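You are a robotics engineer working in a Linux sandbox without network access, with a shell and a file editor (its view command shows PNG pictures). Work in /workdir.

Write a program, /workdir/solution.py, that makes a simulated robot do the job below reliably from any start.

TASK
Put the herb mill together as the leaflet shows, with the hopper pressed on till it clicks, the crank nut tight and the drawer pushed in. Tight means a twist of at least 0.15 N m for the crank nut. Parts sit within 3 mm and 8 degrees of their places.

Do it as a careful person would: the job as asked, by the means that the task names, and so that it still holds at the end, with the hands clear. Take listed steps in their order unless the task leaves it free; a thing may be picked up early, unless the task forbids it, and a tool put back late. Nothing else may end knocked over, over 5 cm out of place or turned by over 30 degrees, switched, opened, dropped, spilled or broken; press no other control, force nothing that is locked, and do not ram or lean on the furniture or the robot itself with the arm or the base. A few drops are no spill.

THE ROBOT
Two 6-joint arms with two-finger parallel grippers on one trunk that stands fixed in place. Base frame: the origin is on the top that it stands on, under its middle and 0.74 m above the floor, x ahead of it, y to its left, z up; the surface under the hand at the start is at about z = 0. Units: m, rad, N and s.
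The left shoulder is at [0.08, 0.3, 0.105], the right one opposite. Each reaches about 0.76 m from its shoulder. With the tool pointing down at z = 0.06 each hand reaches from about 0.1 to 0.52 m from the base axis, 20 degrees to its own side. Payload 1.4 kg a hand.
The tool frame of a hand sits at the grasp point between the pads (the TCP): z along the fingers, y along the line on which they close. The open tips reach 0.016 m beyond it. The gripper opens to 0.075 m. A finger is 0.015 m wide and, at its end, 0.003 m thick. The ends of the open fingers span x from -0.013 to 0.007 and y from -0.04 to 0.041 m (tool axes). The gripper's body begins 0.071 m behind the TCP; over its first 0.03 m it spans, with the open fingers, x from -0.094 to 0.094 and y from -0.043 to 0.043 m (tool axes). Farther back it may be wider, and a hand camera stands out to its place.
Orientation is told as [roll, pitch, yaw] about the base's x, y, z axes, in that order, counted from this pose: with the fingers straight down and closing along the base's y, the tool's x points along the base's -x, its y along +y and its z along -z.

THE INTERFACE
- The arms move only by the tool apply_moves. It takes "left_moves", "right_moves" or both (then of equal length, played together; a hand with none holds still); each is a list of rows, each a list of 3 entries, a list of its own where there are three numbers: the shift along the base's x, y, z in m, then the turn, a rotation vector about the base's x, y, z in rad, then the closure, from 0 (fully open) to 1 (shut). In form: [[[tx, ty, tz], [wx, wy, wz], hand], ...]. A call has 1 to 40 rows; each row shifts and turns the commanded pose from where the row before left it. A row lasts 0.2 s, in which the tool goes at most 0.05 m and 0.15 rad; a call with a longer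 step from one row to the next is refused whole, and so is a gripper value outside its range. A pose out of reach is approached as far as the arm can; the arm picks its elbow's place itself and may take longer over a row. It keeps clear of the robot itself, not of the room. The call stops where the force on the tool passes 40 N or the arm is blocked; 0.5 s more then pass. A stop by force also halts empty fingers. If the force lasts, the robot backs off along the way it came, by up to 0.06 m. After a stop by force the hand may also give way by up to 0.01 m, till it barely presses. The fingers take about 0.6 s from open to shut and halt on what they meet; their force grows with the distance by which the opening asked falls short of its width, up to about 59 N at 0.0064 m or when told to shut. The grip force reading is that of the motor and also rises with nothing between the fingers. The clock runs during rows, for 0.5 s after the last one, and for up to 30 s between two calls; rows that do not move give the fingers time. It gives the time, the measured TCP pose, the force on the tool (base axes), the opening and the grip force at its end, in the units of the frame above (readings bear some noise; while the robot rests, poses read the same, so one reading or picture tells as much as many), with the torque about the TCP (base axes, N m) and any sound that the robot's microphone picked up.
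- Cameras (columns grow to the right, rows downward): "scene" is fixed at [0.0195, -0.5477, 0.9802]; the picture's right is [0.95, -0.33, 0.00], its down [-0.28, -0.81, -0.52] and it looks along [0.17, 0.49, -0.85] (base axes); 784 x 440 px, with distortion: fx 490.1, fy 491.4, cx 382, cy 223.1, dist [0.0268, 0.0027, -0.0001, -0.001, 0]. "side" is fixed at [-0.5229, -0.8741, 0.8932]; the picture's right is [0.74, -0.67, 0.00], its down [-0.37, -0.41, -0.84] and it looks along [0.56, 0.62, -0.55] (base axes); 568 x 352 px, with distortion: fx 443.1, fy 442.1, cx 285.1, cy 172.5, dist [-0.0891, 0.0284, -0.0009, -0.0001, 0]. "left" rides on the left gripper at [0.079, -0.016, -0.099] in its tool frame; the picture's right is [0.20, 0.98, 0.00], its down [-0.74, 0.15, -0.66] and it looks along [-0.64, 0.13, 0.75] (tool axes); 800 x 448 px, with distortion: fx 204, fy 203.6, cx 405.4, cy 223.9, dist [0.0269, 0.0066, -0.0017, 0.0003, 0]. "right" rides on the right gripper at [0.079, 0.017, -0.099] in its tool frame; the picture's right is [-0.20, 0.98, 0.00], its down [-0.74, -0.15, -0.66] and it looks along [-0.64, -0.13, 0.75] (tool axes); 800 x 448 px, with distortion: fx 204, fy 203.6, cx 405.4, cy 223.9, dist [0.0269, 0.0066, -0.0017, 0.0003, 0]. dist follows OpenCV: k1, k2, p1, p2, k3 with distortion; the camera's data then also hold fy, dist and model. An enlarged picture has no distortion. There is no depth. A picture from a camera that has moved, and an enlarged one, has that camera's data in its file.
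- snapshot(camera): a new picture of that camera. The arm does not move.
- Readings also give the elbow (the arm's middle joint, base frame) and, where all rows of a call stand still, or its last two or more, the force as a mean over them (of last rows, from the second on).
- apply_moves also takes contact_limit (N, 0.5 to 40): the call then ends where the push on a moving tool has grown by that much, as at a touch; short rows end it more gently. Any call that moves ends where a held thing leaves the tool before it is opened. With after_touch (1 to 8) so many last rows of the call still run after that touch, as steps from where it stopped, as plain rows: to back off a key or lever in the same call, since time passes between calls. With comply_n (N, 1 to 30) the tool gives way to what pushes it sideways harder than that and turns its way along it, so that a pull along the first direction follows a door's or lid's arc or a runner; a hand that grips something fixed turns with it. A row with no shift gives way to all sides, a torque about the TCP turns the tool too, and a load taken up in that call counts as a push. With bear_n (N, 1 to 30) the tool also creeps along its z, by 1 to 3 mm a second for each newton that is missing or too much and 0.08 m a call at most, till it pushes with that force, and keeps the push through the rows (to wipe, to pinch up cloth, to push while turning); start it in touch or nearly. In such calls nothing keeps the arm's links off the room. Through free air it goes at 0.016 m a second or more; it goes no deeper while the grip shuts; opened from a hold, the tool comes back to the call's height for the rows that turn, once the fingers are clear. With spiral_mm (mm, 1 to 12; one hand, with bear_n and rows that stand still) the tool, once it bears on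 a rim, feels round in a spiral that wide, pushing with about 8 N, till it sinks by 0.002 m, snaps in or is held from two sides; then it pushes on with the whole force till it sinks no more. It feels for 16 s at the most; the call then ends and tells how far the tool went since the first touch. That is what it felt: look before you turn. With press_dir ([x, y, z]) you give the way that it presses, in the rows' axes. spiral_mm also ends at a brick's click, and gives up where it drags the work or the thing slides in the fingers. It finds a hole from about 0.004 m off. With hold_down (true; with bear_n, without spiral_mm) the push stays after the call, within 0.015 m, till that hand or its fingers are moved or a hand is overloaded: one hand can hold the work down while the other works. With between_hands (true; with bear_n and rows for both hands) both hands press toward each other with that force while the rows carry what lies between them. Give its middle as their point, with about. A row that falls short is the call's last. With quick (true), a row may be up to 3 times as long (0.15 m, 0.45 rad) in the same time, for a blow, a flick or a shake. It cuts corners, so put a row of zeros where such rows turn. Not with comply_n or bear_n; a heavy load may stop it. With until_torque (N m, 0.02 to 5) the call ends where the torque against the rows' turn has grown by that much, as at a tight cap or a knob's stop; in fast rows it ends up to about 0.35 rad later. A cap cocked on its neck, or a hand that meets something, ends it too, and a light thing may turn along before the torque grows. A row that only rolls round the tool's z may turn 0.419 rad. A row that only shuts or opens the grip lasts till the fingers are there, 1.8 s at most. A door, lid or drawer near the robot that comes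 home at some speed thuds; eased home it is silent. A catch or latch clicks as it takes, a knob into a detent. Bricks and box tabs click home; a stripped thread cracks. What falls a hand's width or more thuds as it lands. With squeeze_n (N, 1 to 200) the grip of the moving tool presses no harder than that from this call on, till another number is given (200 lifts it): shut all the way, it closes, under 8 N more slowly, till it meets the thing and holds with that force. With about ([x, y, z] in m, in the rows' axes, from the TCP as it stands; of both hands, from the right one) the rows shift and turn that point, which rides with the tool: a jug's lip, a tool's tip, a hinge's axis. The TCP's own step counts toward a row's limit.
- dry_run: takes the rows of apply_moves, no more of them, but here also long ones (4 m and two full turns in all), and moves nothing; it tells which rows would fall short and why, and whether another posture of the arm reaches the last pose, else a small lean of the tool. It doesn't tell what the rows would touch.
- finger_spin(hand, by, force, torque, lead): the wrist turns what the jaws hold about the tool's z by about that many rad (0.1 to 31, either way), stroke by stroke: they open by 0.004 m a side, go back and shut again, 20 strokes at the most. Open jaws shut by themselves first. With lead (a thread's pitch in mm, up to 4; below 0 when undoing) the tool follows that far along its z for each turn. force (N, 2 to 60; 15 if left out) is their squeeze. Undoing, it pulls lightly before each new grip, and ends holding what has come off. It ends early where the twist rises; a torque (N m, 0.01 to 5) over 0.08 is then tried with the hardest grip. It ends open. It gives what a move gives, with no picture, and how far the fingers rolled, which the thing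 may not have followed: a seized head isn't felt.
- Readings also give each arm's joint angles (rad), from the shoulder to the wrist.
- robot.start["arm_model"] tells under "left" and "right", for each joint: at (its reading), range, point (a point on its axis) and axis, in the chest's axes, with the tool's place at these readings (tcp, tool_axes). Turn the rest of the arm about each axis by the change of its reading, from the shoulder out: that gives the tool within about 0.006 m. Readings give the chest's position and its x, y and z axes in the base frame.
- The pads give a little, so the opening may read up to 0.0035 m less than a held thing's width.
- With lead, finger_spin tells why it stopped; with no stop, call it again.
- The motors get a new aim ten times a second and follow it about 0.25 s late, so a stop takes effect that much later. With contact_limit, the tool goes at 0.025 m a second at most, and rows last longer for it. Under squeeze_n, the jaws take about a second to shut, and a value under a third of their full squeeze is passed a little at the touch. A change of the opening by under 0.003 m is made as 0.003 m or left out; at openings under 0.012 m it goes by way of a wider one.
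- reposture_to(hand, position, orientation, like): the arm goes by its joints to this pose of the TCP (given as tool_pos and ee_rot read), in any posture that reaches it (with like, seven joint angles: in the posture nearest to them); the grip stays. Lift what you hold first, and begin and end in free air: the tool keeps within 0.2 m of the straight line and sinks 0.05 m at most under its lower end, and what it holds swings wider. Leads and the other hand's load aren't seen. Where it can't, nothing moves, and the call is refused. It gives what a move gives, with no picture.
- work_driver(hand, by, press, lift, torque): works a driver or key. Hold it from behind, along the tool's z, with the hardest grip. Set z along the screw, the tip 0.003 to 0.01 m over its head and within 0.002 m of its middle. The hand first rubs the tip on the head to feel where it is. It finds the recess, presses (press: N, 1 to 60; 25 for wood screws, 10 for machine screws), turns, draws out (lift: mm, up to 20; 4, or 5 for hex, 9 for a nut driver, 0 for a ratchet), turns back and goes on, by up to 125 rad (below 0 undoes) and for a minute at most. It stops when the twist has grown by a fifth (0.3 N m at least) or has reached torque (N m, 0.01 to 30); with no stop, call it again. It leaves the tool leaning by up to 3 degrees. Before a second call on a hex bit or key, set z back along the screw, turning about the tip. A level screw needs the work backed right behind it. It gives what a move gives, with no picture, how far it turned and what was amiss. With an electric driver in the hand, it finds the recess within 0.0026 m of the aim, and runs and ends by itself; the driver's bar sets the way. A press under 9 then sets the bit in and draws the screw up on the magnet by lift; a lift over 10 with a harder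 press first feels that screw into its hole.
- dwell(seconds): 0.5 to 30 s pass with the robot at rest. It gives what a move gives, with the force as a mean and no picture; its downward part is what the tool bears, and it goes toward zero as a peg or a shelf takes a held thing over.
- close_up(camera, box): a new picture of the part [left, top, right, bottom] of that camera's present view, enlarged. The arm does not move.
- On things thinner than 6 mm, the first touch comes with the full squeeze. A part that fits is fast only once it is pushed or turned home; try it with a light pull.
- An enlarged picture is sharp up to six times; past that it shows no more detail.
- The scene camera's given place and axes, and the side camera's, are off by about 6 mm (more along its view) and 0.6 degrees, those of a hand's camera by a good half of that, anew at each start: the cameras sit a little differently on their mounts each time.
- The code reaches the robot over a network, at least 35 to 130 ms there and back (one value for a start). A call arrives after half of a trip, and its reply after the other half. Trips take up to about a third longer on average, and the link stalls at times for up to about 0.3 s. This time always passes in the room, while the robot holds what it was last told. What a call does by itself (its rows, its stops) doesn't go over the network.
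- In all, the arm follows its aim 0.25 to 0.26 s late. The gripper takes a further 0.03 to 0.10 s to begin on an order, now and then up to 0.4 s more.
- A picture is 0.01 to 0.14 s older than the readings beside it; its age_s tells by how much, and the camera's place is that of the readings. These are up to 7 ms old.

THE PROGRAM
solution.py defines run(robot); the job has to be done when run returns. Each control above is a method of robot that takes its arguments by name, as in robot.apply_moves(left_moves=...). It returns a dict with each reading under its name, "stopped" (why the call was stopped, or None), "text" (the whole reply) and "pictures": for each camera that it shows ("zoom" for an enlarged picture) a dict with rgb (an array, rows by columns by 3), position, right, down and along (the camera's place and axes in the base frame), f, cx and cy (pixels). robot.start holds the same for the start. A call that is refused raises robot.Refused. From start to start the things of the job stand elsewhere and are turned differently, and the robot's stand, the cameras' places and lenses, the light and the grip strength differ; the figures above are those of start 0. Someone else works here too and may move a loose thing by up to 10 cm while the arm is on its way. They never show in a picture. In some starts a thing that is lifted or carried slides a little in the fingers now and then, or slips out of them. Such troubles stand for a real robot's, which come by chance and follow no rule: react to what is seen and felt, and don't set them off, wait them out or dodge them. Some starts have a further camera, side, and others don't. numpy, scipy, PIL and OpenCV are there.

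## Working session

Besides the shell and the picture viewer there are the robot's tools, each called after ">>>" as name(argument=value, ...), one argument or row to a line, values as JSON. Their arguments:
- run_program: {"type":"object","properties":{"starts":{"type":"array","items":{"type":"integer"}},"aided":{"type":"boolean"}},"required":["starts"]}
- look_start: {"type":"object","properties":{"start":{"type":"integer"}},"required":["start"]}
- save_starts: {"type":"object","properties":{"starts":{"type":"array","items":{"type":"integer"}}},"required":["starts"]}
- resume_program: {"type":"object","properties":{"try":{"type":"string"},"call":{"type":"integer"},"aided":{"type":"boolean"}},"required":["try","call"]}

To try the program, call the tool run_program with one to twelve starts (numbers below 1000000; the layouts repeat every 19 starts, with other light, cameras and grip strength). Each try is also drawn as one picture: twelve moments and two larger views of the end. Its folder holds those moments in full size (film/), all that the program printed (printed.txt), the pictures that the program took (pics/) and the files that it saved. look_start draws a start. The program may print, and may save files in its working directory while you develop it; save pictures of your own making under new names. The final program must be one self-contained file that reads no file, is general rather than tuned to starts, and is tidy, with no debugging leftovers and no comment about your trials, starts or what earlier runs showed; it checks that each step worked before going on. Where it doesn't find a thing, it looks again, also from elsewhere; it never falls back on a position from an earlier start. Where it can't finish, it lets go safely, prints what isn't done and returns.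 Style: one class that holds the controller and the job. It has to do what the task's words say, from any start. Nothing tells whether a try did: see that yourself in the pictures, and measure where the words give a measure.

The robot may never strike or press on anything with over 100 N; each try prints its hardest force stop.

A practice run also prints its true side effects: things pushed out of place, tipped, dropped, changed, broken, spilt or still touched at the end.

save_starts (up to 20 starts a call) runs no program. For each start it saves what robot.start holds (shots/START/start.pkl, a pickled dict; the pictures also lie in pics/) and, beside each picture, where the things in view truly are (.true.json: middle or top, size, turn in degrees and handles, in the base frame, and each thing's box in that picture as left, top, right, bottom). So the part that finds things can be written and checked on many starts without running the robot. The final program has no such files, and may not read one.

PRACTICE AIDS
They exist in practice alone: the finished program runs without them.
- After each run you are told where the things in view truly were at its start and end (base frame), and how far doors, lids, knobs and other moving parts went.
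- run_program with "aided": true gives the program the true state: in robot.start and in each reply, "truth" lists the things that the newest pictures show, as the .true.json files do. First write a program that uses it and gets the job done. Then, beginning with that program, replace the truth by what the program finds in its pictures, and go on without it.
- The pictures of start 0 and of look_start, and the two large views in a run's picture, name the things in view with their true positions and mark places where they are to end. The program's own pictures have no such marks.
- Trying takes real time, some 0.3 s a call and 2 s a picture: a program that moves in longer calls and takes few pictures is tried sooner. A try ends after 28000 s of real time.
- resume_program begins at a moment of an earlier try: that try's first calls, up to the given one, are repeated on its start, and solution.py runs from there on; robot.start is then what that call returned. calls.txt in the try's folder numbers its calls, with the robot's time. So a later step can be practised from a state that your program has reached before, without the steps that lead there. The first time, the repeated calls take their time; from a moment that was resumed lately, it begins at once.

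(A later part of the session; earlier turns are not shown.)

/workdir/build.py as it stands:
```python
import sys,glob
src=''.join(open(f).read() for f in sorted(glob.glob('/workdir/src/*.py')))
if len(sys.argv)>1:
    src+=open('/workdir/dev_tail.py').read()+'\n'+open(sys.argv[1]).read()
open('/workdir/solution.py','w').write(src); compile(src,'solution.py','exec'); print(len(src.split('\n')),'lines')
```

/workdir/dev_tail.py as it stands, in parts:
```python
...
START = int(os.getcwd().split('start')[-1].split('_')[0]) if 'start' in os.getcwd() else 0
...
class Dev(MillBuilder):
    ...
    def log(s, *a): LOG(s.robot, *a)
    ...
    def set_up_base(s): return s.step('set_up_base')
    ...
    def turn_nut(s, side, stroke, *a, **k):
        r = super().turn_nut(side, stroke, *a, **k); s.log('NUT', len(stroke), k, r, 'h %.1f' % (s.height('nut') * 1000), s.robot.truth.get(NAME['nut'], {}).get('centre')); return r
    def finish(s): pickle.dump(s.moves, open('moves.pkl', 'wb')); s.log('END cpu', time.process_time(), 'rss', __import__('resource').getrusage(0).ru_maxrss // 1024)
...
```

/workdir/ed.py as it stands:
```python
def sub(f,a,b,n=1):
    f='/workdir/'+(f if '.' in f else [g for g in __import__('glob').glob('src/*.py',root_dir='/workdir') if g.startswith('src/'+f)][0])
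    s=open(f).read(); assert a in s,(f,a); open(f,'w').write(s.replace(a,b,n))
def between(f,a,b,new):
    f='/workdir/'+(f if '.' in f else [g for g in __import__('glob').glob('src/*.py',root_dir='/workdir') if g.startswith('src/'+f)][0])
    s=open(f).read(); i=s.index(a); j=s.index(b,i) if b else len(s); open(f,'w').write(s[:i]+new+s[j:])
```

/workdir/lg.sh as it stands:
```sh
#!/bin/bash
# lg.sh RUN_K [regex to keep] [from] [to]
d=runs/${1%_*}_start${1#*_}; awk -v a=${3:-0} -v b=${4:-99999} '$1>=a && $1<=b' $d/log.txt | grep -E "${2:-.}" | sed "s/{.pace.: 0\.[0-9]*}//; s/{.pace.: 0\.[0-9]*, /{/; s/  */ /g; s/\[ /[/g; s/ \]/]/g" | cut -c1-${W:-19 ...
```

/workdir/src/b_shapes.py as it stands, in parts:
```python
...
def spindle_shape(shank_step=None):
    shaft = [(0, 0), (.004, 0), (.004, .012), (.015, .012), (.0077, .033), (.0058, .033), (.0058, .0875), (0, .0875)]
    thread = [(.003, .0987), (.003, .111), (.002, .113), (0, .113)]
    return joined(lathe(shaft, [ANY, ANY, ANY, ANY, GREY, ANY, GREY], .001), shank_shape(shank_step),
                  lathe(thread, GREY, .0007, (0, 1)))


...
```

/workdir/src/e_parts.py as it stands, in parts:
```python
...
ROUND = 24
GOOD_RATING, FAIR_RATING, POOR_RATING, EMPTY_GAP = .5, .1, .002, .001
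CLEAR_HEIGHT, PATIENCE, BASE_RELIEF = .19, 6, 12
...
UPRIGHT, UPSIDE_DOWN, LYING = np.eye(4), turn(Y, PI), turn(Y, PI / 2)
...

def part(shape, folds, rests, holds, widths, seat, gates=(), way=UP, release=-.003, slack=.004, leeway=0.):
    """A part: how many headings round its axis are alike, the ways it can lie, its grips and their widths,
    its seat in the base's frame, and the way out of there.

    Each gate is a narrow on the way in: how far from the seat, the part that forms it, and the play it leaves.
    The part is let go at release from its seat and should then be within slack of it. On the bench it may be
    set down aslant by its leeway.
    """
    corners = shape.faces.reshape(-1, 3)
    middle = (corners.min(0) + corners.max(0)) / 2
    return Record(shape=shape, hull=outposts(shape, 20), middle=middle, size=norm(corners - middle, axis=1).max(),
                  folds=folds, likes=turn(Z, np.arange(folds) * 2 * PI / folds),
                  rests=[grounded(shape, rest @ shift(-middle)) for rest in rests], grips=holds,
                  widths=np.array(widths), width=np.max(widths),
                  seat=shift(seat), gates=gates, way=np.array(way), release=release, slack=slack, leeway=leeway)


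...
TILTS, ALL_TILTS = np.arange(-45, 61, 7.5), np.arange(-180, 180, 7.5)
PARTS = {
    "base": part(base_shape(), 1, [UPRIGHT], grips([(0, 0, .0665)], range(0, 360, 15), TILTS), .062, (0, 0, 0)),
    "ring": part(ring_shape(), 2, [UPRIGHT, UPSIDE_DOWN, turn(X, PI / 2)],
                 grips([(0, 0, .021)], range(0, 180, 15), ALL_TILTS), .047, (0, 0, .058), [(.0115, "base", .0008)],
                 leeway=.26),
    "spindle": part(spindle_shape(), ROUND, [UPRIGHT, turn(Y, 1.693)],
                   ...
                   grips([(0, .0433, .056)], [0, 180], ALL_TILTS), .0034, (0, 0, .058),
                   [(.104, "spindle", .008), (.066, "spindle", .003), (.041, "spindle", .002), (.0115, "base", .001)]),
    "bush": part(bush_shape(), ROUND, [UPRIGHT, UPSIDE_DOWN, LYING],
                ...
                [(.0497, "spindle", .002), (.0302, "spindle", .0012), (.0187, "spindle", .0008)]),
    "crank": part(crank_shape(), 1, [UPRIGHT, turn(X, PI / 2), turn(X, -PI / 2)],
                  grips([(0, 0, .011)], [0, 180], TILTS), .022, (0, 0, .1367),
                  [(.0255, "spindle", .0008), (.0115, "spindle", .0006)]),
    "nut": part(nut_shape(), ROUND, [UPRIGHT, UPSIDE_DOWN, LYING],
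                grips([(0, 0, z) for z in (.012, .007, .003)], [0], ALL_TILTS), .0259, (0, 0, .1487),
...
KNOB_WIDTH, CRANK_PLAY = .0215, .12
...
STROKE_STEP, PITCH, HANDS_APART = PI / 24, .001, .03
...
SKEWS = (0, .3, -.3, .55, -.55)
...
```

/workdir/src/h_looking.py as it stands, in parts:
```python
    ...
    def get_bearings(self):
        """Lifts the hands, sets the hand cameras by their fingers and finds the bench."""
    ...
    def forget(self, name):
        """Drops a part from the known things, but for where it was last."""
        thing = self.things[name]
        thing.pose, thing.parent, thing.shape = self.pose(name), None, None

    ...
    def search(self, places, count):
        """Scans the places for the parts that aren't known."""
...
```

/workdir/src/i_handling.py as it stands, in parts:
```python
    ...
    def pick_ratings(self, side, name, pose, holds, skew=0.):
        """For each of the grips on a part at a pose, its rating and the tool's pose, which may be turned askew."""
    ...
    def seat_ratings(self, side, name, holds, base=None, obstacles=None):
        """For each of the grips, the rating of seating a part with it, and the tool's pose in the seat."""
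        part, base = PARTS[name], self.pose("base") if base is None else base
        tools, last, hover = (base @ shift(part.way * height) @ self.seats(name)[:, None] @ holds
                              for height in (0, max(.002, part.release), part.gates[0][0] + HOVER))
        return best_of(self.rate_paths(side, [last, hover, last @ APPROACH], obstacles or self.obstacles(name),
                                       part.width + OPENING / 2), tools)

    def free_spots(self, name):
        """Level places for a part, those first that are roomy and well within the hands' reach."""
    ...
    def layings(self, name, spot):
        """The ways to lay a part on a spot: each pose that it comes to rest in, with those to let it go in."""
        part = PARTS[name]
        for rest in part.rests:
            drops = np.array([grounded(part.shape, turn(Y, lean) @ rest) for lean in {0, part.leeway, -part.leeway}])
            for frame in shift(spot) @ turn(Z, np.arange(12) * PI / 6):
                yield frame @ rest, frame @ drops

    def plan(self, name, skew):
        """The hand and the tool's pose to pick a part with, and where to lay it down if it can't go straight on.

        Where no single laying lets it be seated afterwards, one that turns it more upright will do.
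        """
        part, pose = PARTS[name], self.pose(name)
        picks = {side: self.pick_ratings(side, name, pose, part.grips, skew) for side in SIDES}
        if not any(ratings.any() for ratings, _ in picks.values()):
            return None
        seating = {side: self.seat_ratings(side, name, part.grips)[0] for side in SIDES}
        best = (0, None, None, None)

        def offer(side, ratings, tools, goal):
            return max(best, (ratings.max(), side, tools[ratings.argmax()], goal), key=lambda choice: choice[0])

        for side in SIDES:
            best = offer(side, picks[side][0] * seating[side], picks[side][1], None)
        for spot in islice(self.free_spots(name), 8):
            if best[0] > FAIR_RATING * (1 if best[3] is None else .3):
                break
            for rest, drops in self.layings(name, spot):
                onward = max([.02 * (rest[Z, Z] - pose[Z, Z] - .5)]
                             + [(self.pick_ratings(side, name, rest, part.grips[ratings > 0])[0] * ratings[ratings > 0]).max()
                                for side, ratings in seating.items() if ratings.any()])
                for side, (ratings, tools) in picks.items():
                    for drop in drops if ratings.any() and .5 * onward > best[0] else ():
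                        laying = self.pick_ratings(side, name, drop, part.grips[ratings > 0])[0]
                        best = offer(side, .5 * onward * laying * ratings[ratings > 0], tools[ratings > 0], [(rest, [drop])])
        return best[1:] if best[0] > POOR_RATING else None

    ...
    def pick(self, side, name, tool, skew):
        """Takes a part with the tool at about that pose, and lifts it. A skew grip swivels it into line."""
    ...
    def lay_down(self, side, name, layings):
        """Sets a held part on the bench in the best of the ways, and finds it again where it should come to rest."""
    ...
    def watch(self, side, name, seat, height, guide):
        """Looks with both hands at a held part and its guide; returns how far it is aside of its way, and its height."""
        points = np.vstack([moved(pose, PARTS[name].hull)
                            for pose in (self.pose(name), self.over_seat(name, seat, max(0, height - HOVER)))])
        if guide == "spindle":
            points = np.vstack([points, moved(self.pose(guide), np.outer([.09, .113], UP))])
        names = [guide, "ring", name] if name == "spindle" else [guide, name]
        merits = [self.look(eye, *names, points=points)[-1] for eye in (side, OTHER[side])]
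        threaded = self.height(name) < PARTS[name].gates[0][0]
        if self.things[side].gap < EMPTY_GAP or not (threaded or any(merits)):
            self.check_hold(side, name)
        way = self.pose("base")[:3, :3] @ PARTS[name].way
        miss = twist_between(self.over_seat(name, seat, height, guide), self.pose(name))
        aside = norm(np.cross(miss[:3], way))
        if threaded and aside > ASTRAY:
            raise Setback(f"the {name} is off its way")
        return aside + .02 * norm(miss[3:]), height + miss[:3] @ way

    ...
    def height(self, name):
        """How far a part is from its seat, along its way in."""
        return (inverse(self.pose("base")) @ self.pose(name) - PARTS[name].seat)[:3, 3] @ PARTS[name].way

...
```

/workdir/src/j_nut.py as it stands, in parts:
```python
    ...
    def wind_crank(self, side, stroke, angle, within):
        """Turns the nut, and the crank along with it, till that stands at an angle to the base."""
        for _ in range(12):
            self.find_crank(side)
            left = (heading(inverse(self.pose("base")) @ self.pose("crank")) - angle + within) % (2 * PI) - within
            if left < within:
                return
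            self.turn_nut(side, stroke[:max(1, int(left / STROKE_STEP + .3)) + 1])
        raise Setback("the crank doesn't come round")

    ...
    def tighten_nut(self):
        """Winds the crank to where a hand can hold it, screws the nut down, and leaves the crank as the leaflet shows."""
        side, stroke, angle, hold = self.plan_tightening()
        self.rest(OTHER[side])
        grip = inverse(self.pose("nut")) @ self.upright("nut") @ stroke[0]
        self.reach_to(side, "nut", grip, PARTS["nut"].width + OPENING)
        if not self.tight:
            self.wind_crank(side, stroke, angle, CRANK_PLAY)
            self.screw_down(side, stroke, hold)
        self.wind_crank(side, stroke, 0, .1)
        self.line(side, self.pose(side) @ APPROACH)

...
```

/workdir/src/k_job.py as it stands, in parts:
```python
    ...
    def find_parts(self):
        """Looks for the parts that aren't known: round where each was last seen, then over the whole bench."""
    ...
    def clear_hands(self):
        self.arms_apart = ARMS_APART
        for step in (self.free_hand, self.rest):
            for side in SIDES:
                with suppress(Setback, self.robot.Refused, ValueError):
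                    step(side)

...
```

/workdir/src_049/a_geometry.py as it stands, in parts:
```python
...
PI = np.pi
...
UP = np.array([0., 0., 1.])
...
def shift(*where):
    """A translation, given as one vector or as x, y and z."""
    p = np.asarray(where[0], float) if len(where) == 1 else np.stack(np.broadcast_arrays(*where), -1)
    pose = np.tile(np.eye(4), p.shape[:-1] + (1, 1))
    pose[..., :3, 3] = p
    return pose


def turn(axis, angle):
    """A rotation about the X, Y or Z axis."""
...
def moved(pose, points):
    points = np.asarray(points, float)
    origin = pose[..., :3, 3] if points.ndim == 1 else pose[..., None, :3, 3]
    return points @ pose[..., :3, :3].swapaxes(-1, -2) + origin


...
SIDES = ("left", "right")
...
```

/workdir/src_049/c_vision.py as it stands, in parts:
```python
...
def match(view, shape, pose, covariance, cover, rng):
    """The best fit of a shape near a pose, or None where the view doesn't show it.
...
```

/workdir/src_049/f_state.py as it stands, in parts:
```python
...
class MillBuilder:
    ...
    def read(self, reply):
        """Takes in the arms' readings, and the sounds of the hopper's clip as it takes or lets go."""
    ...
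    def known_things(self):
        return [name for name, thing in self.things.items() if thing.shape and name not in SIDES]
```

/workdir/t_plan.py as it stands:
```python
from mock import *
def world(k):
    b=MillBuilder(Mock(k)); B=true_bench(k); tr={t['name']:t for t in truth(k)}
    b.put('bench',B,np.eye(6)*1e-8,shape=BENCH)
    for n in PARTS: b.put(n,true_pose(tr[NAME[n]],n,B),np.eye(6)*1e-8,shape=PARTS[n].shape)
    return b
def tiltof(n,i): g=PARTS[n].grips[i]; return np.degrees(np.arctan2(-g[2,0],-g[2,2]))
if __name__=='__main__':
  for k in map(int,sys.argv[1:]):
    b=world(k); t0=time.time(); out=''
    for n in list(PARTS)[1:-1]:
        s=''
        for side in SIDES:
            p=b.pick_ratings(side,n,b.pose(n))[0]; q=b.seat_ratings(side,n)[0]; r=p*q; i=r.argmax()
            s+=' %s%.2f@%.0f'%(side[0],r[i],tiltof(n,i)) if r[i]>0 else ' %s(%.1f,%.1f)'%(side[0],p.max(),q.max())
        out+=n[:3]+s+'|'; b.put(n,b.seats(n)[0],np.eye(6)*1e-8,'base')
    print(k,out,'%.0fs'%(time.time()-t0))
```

```bash
cd /workdir && cat > t_bias.py <<'E'
import glob,re,sys,collections
import numpy as np
S=collections.defaultdict(list)
H={'spindle':.1,'lid':.01,'bush':.01,'hopper':.04,'crank':0.005,'nut':.007,'ring':.012}
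for run in sys.argv[1:]:
  for f in sorted(glob.glob(f'runs/{run}_start*/log.txt')):
    step='';buf=[]
    for l in open(f):
        if 'STEP' in l: step=l.split('STEP')[1].strip()
        if 'drive' in l: buf=[]
        m=re.match(r'\s*(\d+)\s+[\d.]+\s+match (\w+) (\w+) score ([\d.]+) sur (\d+) n (\d+) d \[(.*?)\] sd \[(.*?)\]',l)
        if m and m[3] in H and float(m[4])>.35:
            d=np.array(m[7].split(),float); sd=np.array(m[8].split(),float)
            if sd[:3].max()<2.5: buf.append((int(m[1]),m[3],d[:3]+np.cross(d[3:],[0,0,H[m[3]]]),int(m[6])))
        m=re.match(r'\s*(\d+)\s+[\d.]+ WATCH (\w+) h ([-\d.]+) -> ([-\d.]+)',l)
        if m:
            for n,name,e,cnt in buf:
                if name=='spindle' and m[2]=='spindle': continue
                S[m[2],name,'own' if n<int(m[1]) else 'other'].append((np.linalg.norm(e)*np.sign(e[2]),e[2]))
for k in sorted(S): v=np.array(S[k]); print(k,len(v),'signed',np.percentile(v[:,0],[25,50,75]).round(1),'z',np.median(v[:,1]).round(2))
E
python3 t_bias.py 049 050
```

```text
('bush', 'bush', 'other') 393 signed [-1.4  1.1  2.4] z 0.4
('bush', 'bush', 'own') 397 signed [-1.4 -0.9 -0.1] z -0.3
('bush', 'hopper', 'other') 128 signed [-0.1  0.7  1.2] z 0.3
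('bush', 'hopper', 'own') 135 signed [-0.7 -0.2  0.5] z -0.1
('bush', 'spindle', 'other') 313 signed [2.7 4.5 5.9] z 1.7
('bush', 'spindle', 'own') 306 signed [1.9 3.4 4.9] z 1.3
('crank', 'crank', 'other') 230 signed [-0.7  0.3  0.8] z 0.1
('crank', 'crank', 'own') 250 signed [-0.2  0.   0. ] z 0.0
('crank', 'spindle', 'other') 214 signed [0.  2.7 4.4] z 1.2
('crank', 'spindle', 'own') 157 signed [1.4 2.8 3.8] z 1.5
('hopper', 'hopper', 'other') 259 signed [-0.6  1.4  2.3] z 0.3
('hopper', 'hopper', 'own') 279 signed [0.  0.2 0.7] z 0.1
('hopper', 'spindle', 'other') 154 signed [1.3 3.3 5.1] z 1.5
('hopper', 'spindle', 'own') 148 signed [0.8 1.9 3.1] z 1.3
('lid', 'lid', 'other') 246 signed [0.  0.8 1.4] z 0.3
('lid', 'lid', 'own') 280 signed [0.  0.  0.2] z 0.0
('lid', 'spindle', 'other') 169 signed [1.5 4.5 6. ] z 1.7
('lid', 'spindle', 'own') 227 signed [0.  1.1 2.2] z 0.5
('nut', 'nut', 'other') 145 signed [-2.2 -0.3  0.9] z -0.1
('nut', 'nut', 'own') 146 signed [-1.1 -0.8 -0.5] z -0.3
('nut', 'spindle', 'other') 123 signed [-1.8 -0.3  1.1] z -0.1
('nut', 'spindle', 'own') 118 signed [-0.3  0.9  1.6] z 0.3
('ring', 'ring', 'other') 152 signed [-0.6  0.   0.7] z 0.0
('ring', 'ring', 'own') 152 signed [0.  0.2 0.3] z 0.1
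('spindle', 'ring', 'other') 221 signed [-0.2  0.6  0.9] z 0.2
('spindle', 'ring', 'own') 221 signed [-0.2  0.3  0.6] z 0.2
```

```bash
cd /workdir && cat > t_tmp.py <<'E'
from ed import *
sub('b','(.0058, .033), (.0058, .0875)','(.006, .033), (.006, .0875)')
sub('i','threaded = self.height(name) < PARTS[name].gates[0][0]','threaded = self.height(name) < PARTS[name].gates[:2][-1][0]')
sub('j','''            self.turn_nut(side, stroke[:max(1, int(left / STROKE_STEP + .3)) + 1])
''','''            turns = np.minimum(left, np.arange(0, left + STROKE_STEP, STROKE_STEP))[:len(stroke)]
            self.turn_nut(side, turn(Z, -turns) @ stroke[0])
''')
sub('j','self.wind_crank(side, stroke, 0, .1)','self.wind_crank(side, stroke, 0, CRANK_PLAY / 2)')
E
python3 t_tmp.py; grep -n -A10 "^def shank_shape" src/b_shapes.py | cut -c1-160; python3 build.py >/dev/null; cat core.py | head -20; nproc; time python3 t_drop.py 8 hopper lid crank drawer 2>&1 | cut -c1-420
```

```text
199:def shank_shape(step=None):
200-    return block([-.0034, -.0034, .0875], [.0034, .0034, .0987], ANY, step)
201-
202-
203-def spindle_shape(shank_step=None):
204-    shaft = [(0, 0), (.004, 0), (.004, .012), (.015, .012), (.0077, .033), (.006, .033), (.006, .0875), (0, .0875)]
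205-    thread = [(.003, .0987), (.003, .111), (.002, .113), (0, .113)]
206-    return joined(lathe(shaft, [ANY, ANY, ANY, ANY, GREY, ANY, GREY], .001), shank_shape(shank_step),
207-                  lathe(thread, GREY, .0007, (0, 1)))
208-
209-
import glob,os,json,pickle,time,sys
exec(compile(''.join(open(f).read() for f in sorted(glob.glob('/workdir/src/*.py'))),'/workdir/v/all.py','exec'))
open('/workdir/v/all.py','w').write(''.join(open(f).read() for f in sorted(glob.glob('/workdir/src/*.py'))))
np.set_printoptions(precision=4,suppress=True,linewidth=170)
def load(f):
    p=json.load(open(f[:-4]+'.json')); p['rgb']=cv2.imread(f)[...,::-1].copy(); return p
def camT(p):
    T=shift(p['position']); T[:3,:3]=Rotation.from_matrix(np.array([p['right'],p['down'],p['along']]).T).as_matrix(); return T
def runpics(run):
    d=sorted(glob.glob('/workdir/runs/'+run+'*'))[0]
    return sorted([f for f in glob.glob(f'{d}/pics/*.png') if not os.path.basename(f).startswith('000')],key=lambda f:int(os.path.basename(f).split('_')[0]))
def grid(ims,cols,name='v/a.png',w=None):
    if w: ims=[cv2.resize(i,(w,int(w*.56)),interpolation=cv2.INTER_AREA) for i in ims]
    ims=list(ims)
    while len(ims)%cols: ims.append(ims[0]*0)
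    cv2.imwrite(name,np.vstack([np.hstack(ims[i:i+cols]) for i in range(0,len(ims),cols)]))
def truth(k):
    out=[]
    for f in glob.glob(f'/workdir/shots/{k%19}/pics/000_*.true.json'):
        for t in json.load(open(f))['things']:
2
('hopper', 0) fails 0/8: 0(0.26,0.21) r30 | 5(0.42,0.29) l30 | 10(0.40,0.35) l38 | 15(0.33,0.41) l30 | 1(0.39,0.20) r38 | 6(0.59,0.40) l38 | 11(0.37,0.25) l38 | 16(0.37,0.47) l30
('hopper', 1) fails 8/8: 0(0.26,0.21) FAIL | 5(0.42,0.29) FAIL | 10(0.44,0.18) FAIL | 15(0.33,0.41) FAIL | 1(0.39,0.20) FAIL | 6(0.53,0.44) FAIL | 11(0.37,0.25) FAIL | 16(0.37,0.47) FAIL
('hopper', 2) fails 0/8: 0(0.26,0.21) l17 | 5(0.42,0.29) r62 | 10(0.40,0.35) l32 | 15(0.33,0.41) l35 | 1(0.39,0.20) r72 | 6(0.59,0.40) skew0.3 l30 | 11(0.37,0.25) l35 | 16(0.37,0.47) l22
('lid', 0) fails 0/8: 0(0.38,-0.38) r30 | 5(0.38,-0.20) r30 | 10(0.44,-0.32) r23 | 15(0.45,-0.26) r30 | 1(0.46,-0.65) r23 | 6(0.38,-0.26) r30 | 11(0.27,-0.16) l30 | 16(0.14,-0.25) l37
('lid', 1) fails 8/8: 0(0.38,-0.38) FAIL | 5(0.38,-0.20) FAIL | 10(0.44,-0.32) FAIL | 15(0.45,-0.26) FAIL | 1(0.46,-0.65) FAIL | 6(0.38,-0.26) FAIL | 11(0.27,-0.16) FAIL | 16(0.25,-0.22) FAIL
('crank', 0) fails 0/8: 0(0.19,-0.12) r30 | 5(0.14,-0.29) skew0.3 r23>z+1 r30 | 10(0.12,-0.49) r23 | 15(0.28,-0.26) r30 | 1(0.10,-0.44) r23 | 6(0.36,-0.41) r30 | 11(0.46,-0.32) r38 | 16(0.43,-0.30) r38
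('crank', 1) fails 8/8: 0(0.19,-0.12) FAIL | 5(0.14,-0.28) FAIL | 10(0.19,-0.36) FAIL | 15(0.28,-0.26) FAIL | 1(0.10,-0.44) FAIL | 6(0.36,-0.41) FAIL | 11(0.46,-0.32) FAIL | 16(0.43,-0.30) FAIL
('crank', 2) fails 8/8: 0(0.19,-0.12) FAIL | 5(0.20,-0.23) FAIL | 10(0.12,-0.49) FAIL | 15(0.28,-0.26) FAIL | 1(0.10,-0.44) FAIL | 6(0.36,-0.41) FAIL | 11(0.46,-0.32) FAIL | 16(0.43,-0.30) FAIL
('drawer', 0) fails 0/8: 0(0.38,0.36) l30 | 5(0.32,0.36) l38>z+1 r30 | 10(0.29,0.25) l8 | 15(0.29,0.29) l0 | 1(0.26,0.11) l0>z+1 r30 | 6(0.22,0.28) l8 | 11(0.29,0.38) l15 | 16(0.24,0.40) l15>z+1 l30
real	1m6.829s
user	2m9.040s
sys	0m1.058s
```

```bash
cd /workdir && cat > t_landed.py <<'E'
import glob,re
for f in sorted(glob.glob('runs/0[45]*_start*/log.txt')):
    tag=f.split('/')[1][:3]+'_'+f.split('start')[1].split('/')[0]; L=open(f).read().split('\n'); out=[]
    for i,l in enumerate(L):
        m=re.search(r"FREE \w+ (ring|spindle|hopper|bush|lid|crank|nut|drawer) gap ([\d.]+)",l)
        if m and float(m[2])<1:
            nxt=next((x for x in L[i:] if 'IDENT' in x and f'-> {m[1]}' in x or f'END fit {m[1]}' in x),'')
            z=re.search(r'-> \w+ \S+ (\w+[+-]\d)',nxt)
            prev=next((x for x in L[i::-1] if 'SETBACK' in x),'')
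            out.append(f"{m[1]}@{l.split()[0]}:{z[1] if z else nxt[:0]} {re.findall(r'(pick|bring|lay_down|pass_gate)',prev)}")
    if out: print(tag,*out)
print(len(glob.glob('runs/0[45]*_start*/log.txt')))
E
python3 t_landed.py
```

```text
043_40 spindle@220: ['pick']
043_41 ring@164: ['pick'] lid@460: ['pick']
045_62 bush@270: ['lay_down']
045_69 bush@238: ['lay_down']
047_77 ring@82:ring+1 ['bring']
047_93 ring@96:ring+1 ['pick']
048_100 bush@360:bush+0 ['pick'] nut@696:nut-1 ['bring']
048_101 hopper@199: ['bring']
049_112 drawer@704:drawer+1 ['bring']
050_125 bush@238:bush+1 ['pick']
050_129 ring@80:ring+1 ['pick']
70
```

```bash
cd /workdir && grep -h "fingers .* 0.0 -> " runs/0[45]*_start*/log.txt | awk '$7<5{print $7}' | sort -n | uniq -c | tr '\n' ';'; echo; grep -h "FREE" runs/0[45]*_start*/log.txt | awk '$7<5{print $7}' | sort -n | uniq -c | tr '\n' ';'; echo; grep -n -A9 "^def crank_shape" src/b_shapes.py | cut -c1-170; W=200 ./lg.sh 048_101 'IDENT|PLAN' 199 260 | head -5; ls exp
```

```text
     52 0.0;      1 1.6;      1 1.7;      1 2.0;      2 2.2;      1 2.3;      4 2.4;      2 2.5;      5 2.6;      5 2.7;      2 2.8;      6 2.9;      3 3.0;      7 3.1;     11 3.2;      4 3.3;     11 3.4;      2 3.5;      5 3.6;      1 4.1;      1 4.9;
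     64 0.0;      1 1.6;      1 2.4;      1 3.0;      1 3.1;      1 3.2;
231:def crank_shape():
232-    half, top, hole = .011, .012, .0037
233-    square = [(hole, hole), (-hole, hole), (-hole, -hole), (hole, -hole), (hole, hole)]
234-    knob = [(.0068, .0047), (.0114, .016), (.0114, .0305), (.0077, .0343), (0, .0343)]
235-    return joined(block([-half, -half, 0], [half, half, top], GREY, .0012),
236-                  *[wire([(x, y, z) for x, y in square], .0006) for z in (0, top)],
237-                  block([half, -.007, 0], [.085, .007, .0047], GREY, .002),
238-                  placed(shift(.0755, 0, 0), lathe(knob, WOOD, .0012, (1, 2, 3))))
239-
240-
 218 341.3 IDENT ['hopper'] [576. 235.9 -0.] -> None hopper+0:137/0.63 hopper-1:103/0.62 hopper+1:-9/0.18 hopper-0:-28/0.12
 220 344.0 IDENT ['hopper'] [544. 234.8 -0.] -> None hopper-1:51/0.44 hopper+0:-10/0.12 hopper+1:-14/0.16 hopper+0:-26/0.11
 222 346.9 IDENT ['hopper'] [603.6 248.9 -0.] -> None hopper-1:64/0.40 hopper+0:-7/0.15 hopper+1:-35/0.11 hopper+0:-13/0.13
 223 346.9 IDENT ['hopper'] [600.7 216.7 -0.] -> None hopper-1:56/0.39 hopper+0:1/0.20 hopper+1:-1/0.20 hopper+0:-6/0.17
 246 400.5 IDENT ['hopper'] [580.7 223.9 -0.] -> None hopper-1:104/0.62 hopper+0:5/0.22 hopper+1:2/0.21 hopper+0:-10/0.16
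drawer.py
e1.py
e2.py
e3.py
e4.py
full.py
pop.py
r3.py
r5.py
seat.py
```

```bash
cd /workdir && cat > t_tmp.py <<'E'
from ed import *
sub('e','GOOD_RATING, FAIR_RATING, POOR_RATING, EMPTY_GAP = .5, .1, .002, .001','GOOD_RATING, FAIR_RATING, POOR_RATING, EMPTY_GAP = .5, .1, .002, .0004')
sub('e','release=-.003, slack=.004, leeway=0.):','release=-.003, slack=.004, leeway=0.,\n         spares=()):')
sub('e','''    set down aslant by its leeway.
''','''    set down aslant by its leeway. Spare grips only serve to turn it over.
''')
sub('e','''for rest in rests], grips=holds,
''','''for rest in rests],
                  grips=np.array([*holds, *spares]), firm=np.arange(len(holds) + len(spares)) < len(holds),
''')
sub('e','''(.041, "spindle", .002), (.0115, "base", .001)]),''','''(.041, "spindle", .002), (.0115, "base", .001)],
                   spares=grips([(0, .0325, .004)], [0], np.arange(120, 241, 7.5))),''')
sub('e','''[UPRIGHT, turn(X, PI / 2), turn(X, -PI / 2)],''','''[UPRIGHT, turn(X, PI / 2), turn(X, -PI / 2), turn(Y, -2.9)],''')
sub('e','''(.0115, "spindle", .0006)]),
    "nut"''','''(.0115, "spindle", .0006)],
                  spares=grips([(.0755, 0, .023)], [90, 270], ALL_TILTS)),
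    "nut"''')
sub('i','seating = {side: self.seat_ratings(side, name, part.grips)[0] for side in SIDES}','seating = {side: self.seat_ratings(side, name, part.grips)[0] * part.firm for side in SIDES}')
E
python3 t_tmp.py; cat > t_e.py <<'E'
from core import *
f=PARTS['crank'].shape.faces.reshape(-1,3)
for a in np.arange(2.7,3.6,.02):
    for s in (1,):
        p=moved(turn(Y,s*a),f); hub=f[:,0]<.012; 
        if abs(p[hub,2].min()-p[~hub&(f[:,2]>.01),2].min())<.001: print(s*a,p[hub,2].min(),p[~hub,2].min())
E
python3 t_e.py
```

```text
3.420000000000001 -0.014561003670277956 -0.014346143833560372
```

```bash
cd /workdir && sed -i 's/turn(Y, -2.9)\]/turn(Y, -2.863)]/' src/e_parts.py && time python3 t_drop.py 8 hopper crank 2>&1 | cut -c1-420
```

```text
('hopper', 0) fails 0/8: 0(0.26,0.21) r30 | 5(0.42,0.29) l30 | 10(0.40,0.35) l38 | 15(0.33,0.41) l30 | 1(0.39,0.20) r38 | 6(0.59,0.40) l38 | 11(0.37,0.25) l38 | 16(0.37,0.47) l30
('hopper', 1) fails 0/8: 0(0.26,0.21) l60>z+0 l10 | 5(0.42,0.29) r60>z+0 r17 | 10(0.44,0.18) l52>z+0 l22 | 15(0.33,0.41) l60>z+0 l17 | 1(0.39,0.20) r52>z+0 r17 | 6(0.53,0.44) l52>z+0 l28 | 11(0.37,0.25) l60>z+0 l17 | 16(0.37,0.47) l60>z+0 l17
('hopper', 2) fails 0/8: 0(0.26,0.21) l17 | 5(0.42,0.29) r62 | 10(0.40,0.35) l32 | 15(0.33,0.41) l35 | 1(0.39,0.20) r72 | 6(0.59,0.40) l72>z+0 l22 | 11(0.37,0.25) l35 | 16(0.37,0.47) l22
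('crank', 0) fails 0/8: 0(0.19,-0.12) r30 | 5(0.14,-0.29) r37>z+1 r30 | 10(0.12,-0.49) r23 | 15(0.28,-0.26) r30 | 1(0.10,-0.44) r23 | 6(0.36,-0.41) r30 | 11(0.46,-0.32) r38 | 16(0.43,-0.30) r38
('crank', 1) fails 7/8: 0(0.19,-0.12) FAIL | 5(0.14,-0.28) FAIL | 10(0.19,-0.36) FAIL | 15(0.28,-0.26) FAIL | 1(0.10,-0.44) FAIL | 6(0.36,-0.41) FAIL | 11(0.46,-0.32) FAIL | 16(0.43,-0.30) r45>z+1 l30
('crank', 2) fails 6/8: 0(0.19,-0.12) FAIL | 5(0.20,-0.23) l45>z+1 l30 | 10(0.12,-0.49) FAIL | 15(0.28,-0.26) r45>z+1 r30 | 1(0.10,-0.44) FAIL | 6(0.36,-0.41) FAIL | 11(0.46,-0.32) FAIL | 16(0.43,-0.30) FAIL
('crank', 3) fails 8/8: 0(0.19,-0.12) FAIL | 5(0.14,-0.29) FAIL | 10(0.12,-0.49) FAIL | 15(0.28,-0.26) FAIL | 1(0.10,-0.44) FAIL | 6(0.36,-0.41) FAIL | 11(0.46,-0.32) FAIL | 16(0.43,-0.30) FAIL
real	1m54.399s
user	3m42.038s
sys	0m1.144s
```

```bash
cd /workdir && cat > t_tmp.py <<'E'
from ed import *
sub('e','[UPRIGHT, turn(X, PI / 2), turn(X, -PI / 2), turn(Y, -2.863)]','[turn(Z, PI / 2) @ rest for rest in (UPRIGHT, turn(X, PI / 2), turn(X, -PI / 2), turn(Y, -2.863))]')
sub('e','''spares=grips([(.0755, 0, .023)], [90, 270], ALL_TILTS)),''','''leeway=.26, spares=grips([(.0755, 0, .023)], [90, 270], ALL_TILTS) @ shift(-.003 * UP)),''')
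E
python3 t_tmp.py; time python3 t_drop.py 8 crank 2>&1 | cut -c1-420
```

```text
('crank', 0) fails 0/8: 0(0.01,-0.17) r23 | 5(0.20,-0.27) l30 | 10(0.15,-0.36) r23>z+1 r23 | 15(0.28,-0.26) r30 | 1(0.10,-0.42) r23 | 6(0.42,-0.29) r30 | 11(0.46,-0.32) r38 | 16(0.43,-0.30) r38
('crank', 1) fails 2/8: 0(0.13,-0.17) l30>z+1 l30 | 5(0.20,-0.27) FAIL | 10(0.15,-0.36) FAIL | 15(0.28,-0.26) r30>z+1 r30 | 1(0.10,-0.44) r30>z+1 r30 | 6(0.42,-0.29) r38>z+1 r30 | 11(0.46,-0.32) r38>z+1 l30 | 16(0.43,-0.30) skew-0.3 r37>z+1 l23
('crank', 2) fails 2/8: 0(0.01,-0.17) skew-0.3 r37>z+1 l38 | 5(0.21,-0.27) r37>z+1 r30 | 10(0.15,-0.36) r30>z+1 r23 | 15(0.28,-0.26) r23>z+1 r30 | 1(0.10,-0.42) FAIL | 6(0.42,-0.29) FAIL | 11(0.46,-0.32) skew-0.3 r23>z+1 r38 | 16(0.43,-0.30) skew-0.3 r30>z+1 l23
('crank', 3) fails 8/8: 0(0.01,-0.17) FAIL | 5(0.20,-0.27) FAIL | 10(0.15,-0.36) FAIL | 15(0.28,-0.26) FAIL | 1(0.10,-0.44) FAIL | 6(0.42,-0.29) FAIL | 11(0.46,-0.32) FAIL | 16(0.43,-0.30) FAIL
real	0m56.401s
user	1m49.168s
sys	0m0.571s
```

```bash
cd /workdir && cat > t_tmp.py <<'E'
from ed import *
sub('e','[turn(Z, PI / 2) @ rest for rest in (UPRIGHT, turn(X, PI / 2), turn(X, -PI / 2), turn(Y, -2.863))]','turn(Z, PI / 2) @ turn(X, np.array([0, PI / 2, -PI / 2]))')
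E
python3 t_tmp.py; cat > exp/flip.py <<'E'
def force_rest(b, name, ri):
    part, pose, best = PARTS[name], b.pose(name), (0,)
    keep = part.rests
    for skew in SKEWS[:3]:
        picks = {side: b.pick_ratings(side, name, pose, part.grips, skew) for side in SIDES}
        part.rests = [keep[ri]]
        for spot in islice(b.free_spots(name), 4):
            for rest, drops in b.layings(name, spot):
                for side, (ratings, tools) in picks.items():
                    for drop in drops if ratings.any() else ():
                        r = b.pick_ratings(side, name, drop, part.grips[ratings > 0])[0] * ratings[ratings > 0]
                        if r.max() > best[0]: best = (r.max(), side, tools[ratings > 0][r.argmax()], [(rest, [drop])], skew)
        part.rests = keep
        if best[0] > .01: break
    b.log('FORCE', name, ri, best[:2])
    b.pick(best[1], name, best[2], best[4]); b.lay_down(best[1], name, best[3])
    b.log('FORCED', name, name in b.known_things() and b.pose(name)[2, 2]); b.clear_hands()

def right_up(b, name):
    b.forget(name)
    for _ in range(5):
        try:
            b.find_parts()
            skew, plan = next(((k, p) for k in SKEWS if (p := b.plan(name, k))), (0, None))
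            if not plan: print(name, 'no plan'); return
            b.pick(plan[0], name, plan[1], skew)
            if plan[2]: b.lay_down(plan[0], name, plan[2])
            else:
                print(name, 'ready'); b.clear_hands(); return
        except Setback as e:
            print(name, e); b.clear_hands()

def run(robot):
    b = Dev(robot)
    b.get_bearings(); b.set_up_base()
    for name, rests in (('hopper', (2, 1)), ('crank', (1 + START % 2,))):
        try:
            for ri in rests: b.find_parts(); force_rest(b, name, ri)
            right_up(b, name)
        except Exception as e:
            print(name, repr(e)); b.clear_hands()
    b.finish()
E
python3 build.py exp/flip.py
```

```text
2427 lines
```

>>> run_program(
  starts=[121,122],
)

```text
start 121: the program ran to its end; ended at 625 s after 305 calls; force stops 1, the hardest at 47 N; side effects: none; picture: runs/051_start121/film.png
truly, at the start (base frame, m): mill base middle [0.341, -0.026, 0.035], turned 52.0 degrees; ring burr middle [0.425, 0.23, 0.02], turned 111.0 degrees; burr spindle middle [0.208, 0.227, 0.064], turned -129.0 degrees; bearing bush middle [0.173, -0.336, 0.018], turned 60.0 degrees; hopper lid middle [0.497, -0.423, 0.017], turned -31.0 degrees; mill crank middle [0.298, -0.46, 0.027], turned -79.0 degrees; mill drawer middle [0.253, 0.372, 0.027], turned 162.0 degrees; mill hopper middle [0.448, 0.349, 0.038], turned -173.0 degrees; crank nut middle [0.369, -0.234, 0.015], turned 34.0 degrees; parts board middle [0.358, 0.262, 0.009], turned -93.0 degrees; parts board middle [0.327, -0.318, 0.004], turned -93.0 degrees; washing tub middle [0.296, -0.785, 0.03], turned -90.0 degrees; tea towel middle [0.279, -0.804, 0.028], its own corners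 [[0.287, -0.705, 0.009], [0.387, -0.748, 0.005], [0.343, -0.804, 0.035], [0.163, -0.796, 0.005]], 17% lying open; leaflet middle [0.604, -0.042, 0.133], turned -93.0 degrees
truly, at the end (base frame, m): mill base middle [0.341, -0.026, 0.035], turned 52.0 degrees; ring burr middle [0.425, 0.23, 0.02], turned 111.0 degrees; burr spindle middle [0.208, 0.227, 0.064], turned -129.0 degrees; bearing bush middle [0.173, -0.336, 0.018], turned 60.0 degrees; hopper lid middle [0.497, -0.423, 0.017], turned -31.0 degrees; mill crank middle [0.166, 0.039, 0.017], turned 121.0 degrees; mill drawer middle [0.253, 0.372, 0.027], turned 162.0 degrees; mill hopper middle [0.363, 0.331, 0.038], turned -67.0 degrees; crank nut middle [0.369, -0.234, 0.015], turned 34.0 degrees; parts board middle [0.327, -0.318, 0.004], turned -93.0 degrees; parts board middle [0.358, 0.262, 0.009], turned -93.0 degrees
hopper the right arm was stopped in row 5 (right hand): the held thing left the tool; the commanded pose is now the measured one
hopper ready
crank ready

start 122: the program ran to its end; ended at 393 s after 187 calls; force stops 0; side effects: none; picture: runs/051_start122/film.png
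truly, at the start (base frame, m): mill base middle [0.319, 0.085, 0.035], turned 127.0 degrees; ring burr middle [0.2, 0.302, 0.02], turned 7.0 degrees; burr spindle middle [0.469, -0.035, 0.056], turned 99.0 degrees; bearing bush middle [0.209, -0.306, 0.018], turned -117.0 degrees; hopper lid middle [0.248, -0.134, 0.019], turned -179.0 degrees; mill crank middle [0.256, -0.365, 0.025], turned 24.0 degrees; mill drawer middle [0.202, 0.458, 0.027], turned -44.0 degrees; mill hopper middle [0.418, 0.411, 0.038], turned 178.0 degrees; crank nut middle [0.364, -0.304, 0.015], turned 162.0 degrees; parts board middle [0.346, 0.358, 0.009], turned -90.0 degrees; parts board middle [0.346, -0.222, 0.004], turned -90.0 degrees; leaflet middle [0.607, 0.068, 0.133], turned -90.0 degrees; washing tub middle [0.296, -0.685, 0.03], turned -90.0 degrees; tea towel middle [0.279, -0.704, 0.028], its own corners [[0.287, -0.605, 0.009], [0.387, -0.648, 0.005], [0.343, -0.704, 0.035], [0.163, -0.696, 0.005]], 17% lying open
truly, at the end (base frame, m): mill base middle [0.319, 0.085, 0.035], turned 127.0 degrees; ring burr middle [0.2, 0.302, 0.02], turned 7.0 degrees; burr spindle middle [0.469, -0.035, 0.056], turned 99.0 degrees; bearing bush middle [0.209, -0.306, 0.018], turned -117.0 degrees; hopper lid middle [0.248, -0.134, 0.019], turned -179.0 degrees; mill crank middle [0.386, -0.152, 0.025], turned -150.0 degrees; mill drawer middle [0.202, 0.458, 0.027], turned -44.0 degrees; mill hopper middle [0.133, 0.102, 0.04], turned 132.0 degrees; crank nut middle [0.364, -0.304, 0.015], turned 162.0 degrees; parts board middle [0.346, 0.358, 0.009], turned -90.0 degrees; parts board middle [0.346, -0.222, 0.004], turned -90.0 degrees
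hopper IndexError('tuple index out of range')
crank ready
```

```bash
cd /workdir; ls; ls runs | tail -20; wc -l src/*; W=200 ./lg.sh 051_121 'FORCE|PLAN|REPLY|HELD|fingers' | tail -60
```

```text
__pycache__
arm0.pkl
arm0.py
arm10.pkl
arm8.pkl
build.py
core.py
dev_tail.py
ed.py
exp
lg.sh
lib.py
m_arm.py
m_arm2.py
m_arm3.py
m_base.py
m_parts.py
mock.py
mont.py
off.py
ov.py
pics
room.py
runs
shapes0.py
shapes1.py
shots
solution.py
src
src_048
src_049
start0
t1.py
t2.py
t3.py
t_aside.py
t_bias.py
t_crank.py
t_dims.py
t_drop.py
t_e.py
t_fingers.py
t_gate.py
t_lag.py
t_lag2.py
t_landed.py
t_lay.py
t_match.py
t_nut.py
t_ortho.py
t_other.py
t_plan.py
t_plan2.py
t_scan.py
t_shank.py
t_sur.py
t_sweep.py
t_tight.py
t_tmp.py
t_wb.py
v
vis.py
049_start113
049_start114
049_start115
049_start116
049_start119
049_start120
050_start121
050_start122
050_start123
050_start124
050_start125
050_start126
050_start127
050_start128
050_start129
050_start130
050_start131
050_start132
051_start121
051_start122
   201 src/a_geometry.py
   287 src/b_shapes.py
   272 src/c_vision.py
   112 src/d_search.py
   108 src/e_parts.py
   129 src/f_state.py
   243 src/g_motion.py
   255 src/h_looking.py
   368 src/i_handling.py
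   133 src/j_nut.py
   150 src/k_job.py
  2258 total
 3 4.5 fingers left 75.0 -> 75.1 N 0.1
 7 8.7 fingers right 75.0 -> 75.1 N 0.1
 67 147.3 FORCE hopper 2 (np.float64(0.7731996773359808), 'left')
 68 150.0 fingers left 21.4 -> 21.4 N 0.0
 78 163.6 fingers left 0.0 -> 3.1 N 53.3
 80 165.8 HELD hopper True gap 3.1 ?
 83 178.0 HELD hopper True gap 3.1 ?
 86 182.0 fingers left 12.4 -> 12.2 N 0.1
 91 189.9 FORCED hopper 0.20428359005931024
 94 200.1 FORCE hopper 1 (np.float64(0.19375238241646794), 'left')
 95 202.2 fingers left 21.4 -> 21.1 N 0.1
 104 213.1 fingers left 0.0 -> 4.1 N 53.0
 106 215.0 HELD hopper True gap 4.1 ?
 110 231.5 HELD hopper True gap 2.4 ?
 113 235.7 fingers left 12.4 -> 12.6 N 0.1
 118 245.7 FORCED hopper -0.9997509703775255
 134 284.6 PLAN hopper skew 0 err ? ('right', 'tilt 61', (array([112.5, -69.8, 32.7]), 'z0.2')) 3s
 135 289.1 fingers right 21.4 -> 21.8 N 0.0
 143 300.4 fingers right 0.0 -> 4.8 N 52.7
 144 302.0 REPLY ['stopped in row 5 (right hand): the held thing left the tool; the commanded pose is now the measured one']
 145 303.2 fingers right 9.0 -> 9.9 N 0.1
 148 307.4 REPLY ['right hand out of reach, approached as far as the arm can: row 4 (row 4: joint 4 at its end (1 is at the shoulder); short by 0.008 m and 0.0 rad)']
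 162 336.0 PLAN hopper skew 0 err ? ('right', 'tilt 61', (array([112.6, -69.7, 32.7]), 'z0.2')) 3s
 163 340.8 fingers right 21.4 -> 21.1 N 0.0
 171 350.2 fingers right 0.0 -> 4.4 N 53.1
 173 352.2 HELD hopper True gap 4.4 ?
 177 375.2 HELD hopper True gap 4.4 ?
 179 378.1 REPLY ["stopped in row 4 (right hand): the force on the tool passed its limit at 47 N (the readings are from after the stop) (hand on the robot's body); the commanded pose is now the measur
 180 380.1 fingers right 12.4 -> 12.2 N 0.4
 186 394.6 PLAN hopper skew 0 err ? ('left', 'tilt 59', None) 0s
 188 400.6 fingers left 21.4 -> 21.4 N 0.0
 198 412.5 fingers left 0.0 -> 2.0 N 52.8
 200 414.7 HELD hopper True gap 2.0 ?
 203 427.0 HELD hopper True gap 1.4 ?
 206 431.0 fingers left 12.4 -> 12.2 N 0.0
 213 447.3 FORCE crank 2 (np.float64(0.6813652888736936), 'right')
 214 448.8 fingers right 40.0 -> 40.5 N 0.1
 225 460.7 fingers right 0.0 -> 21.1 N 53.1
 227 462.7 HELD crank True gap 21.1 ?
 230 479.1 HELD crank True gap 21.1 ?
 233 483.5 fingers right 31.0 -> 30.9 N 0.0
 238 491.4 FORCED crank 0.011307382949930288
 252 525.3 PLAN crank skew 0 err ? ('left', 'tilt 40', (array([182.5, 10.9, -0.]), 'z1.0')) 0s
 254 532.5 fingers left 40.0 -> 40.5 N 0.1
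 265 546.7 fingers left 0.0 -> 20.7 N 53.3
 267 548.1 HELD crank True gap 20.7 ?
 271 561.3 HELD crank True gap 20.7 ?
 274 565.9 fingers left 31.0 -> 30.6 N 0.0
 279 576.9 PLAN crank skew 0 err ? ('left', 'tilt 29', None) 0s
 281 582.6 fingers left 40.0 -> 39.4 N 0.1
 289 593.0 fingers left 0.0 -> 21.1 N 53.1
 291 595.2 HELD crank True gap 21.1 ?
 293 596.5 HELD crank True gap 21.1 ?
 296 601.9 fingers left 31.0 -> 30.9 N 0.1
```

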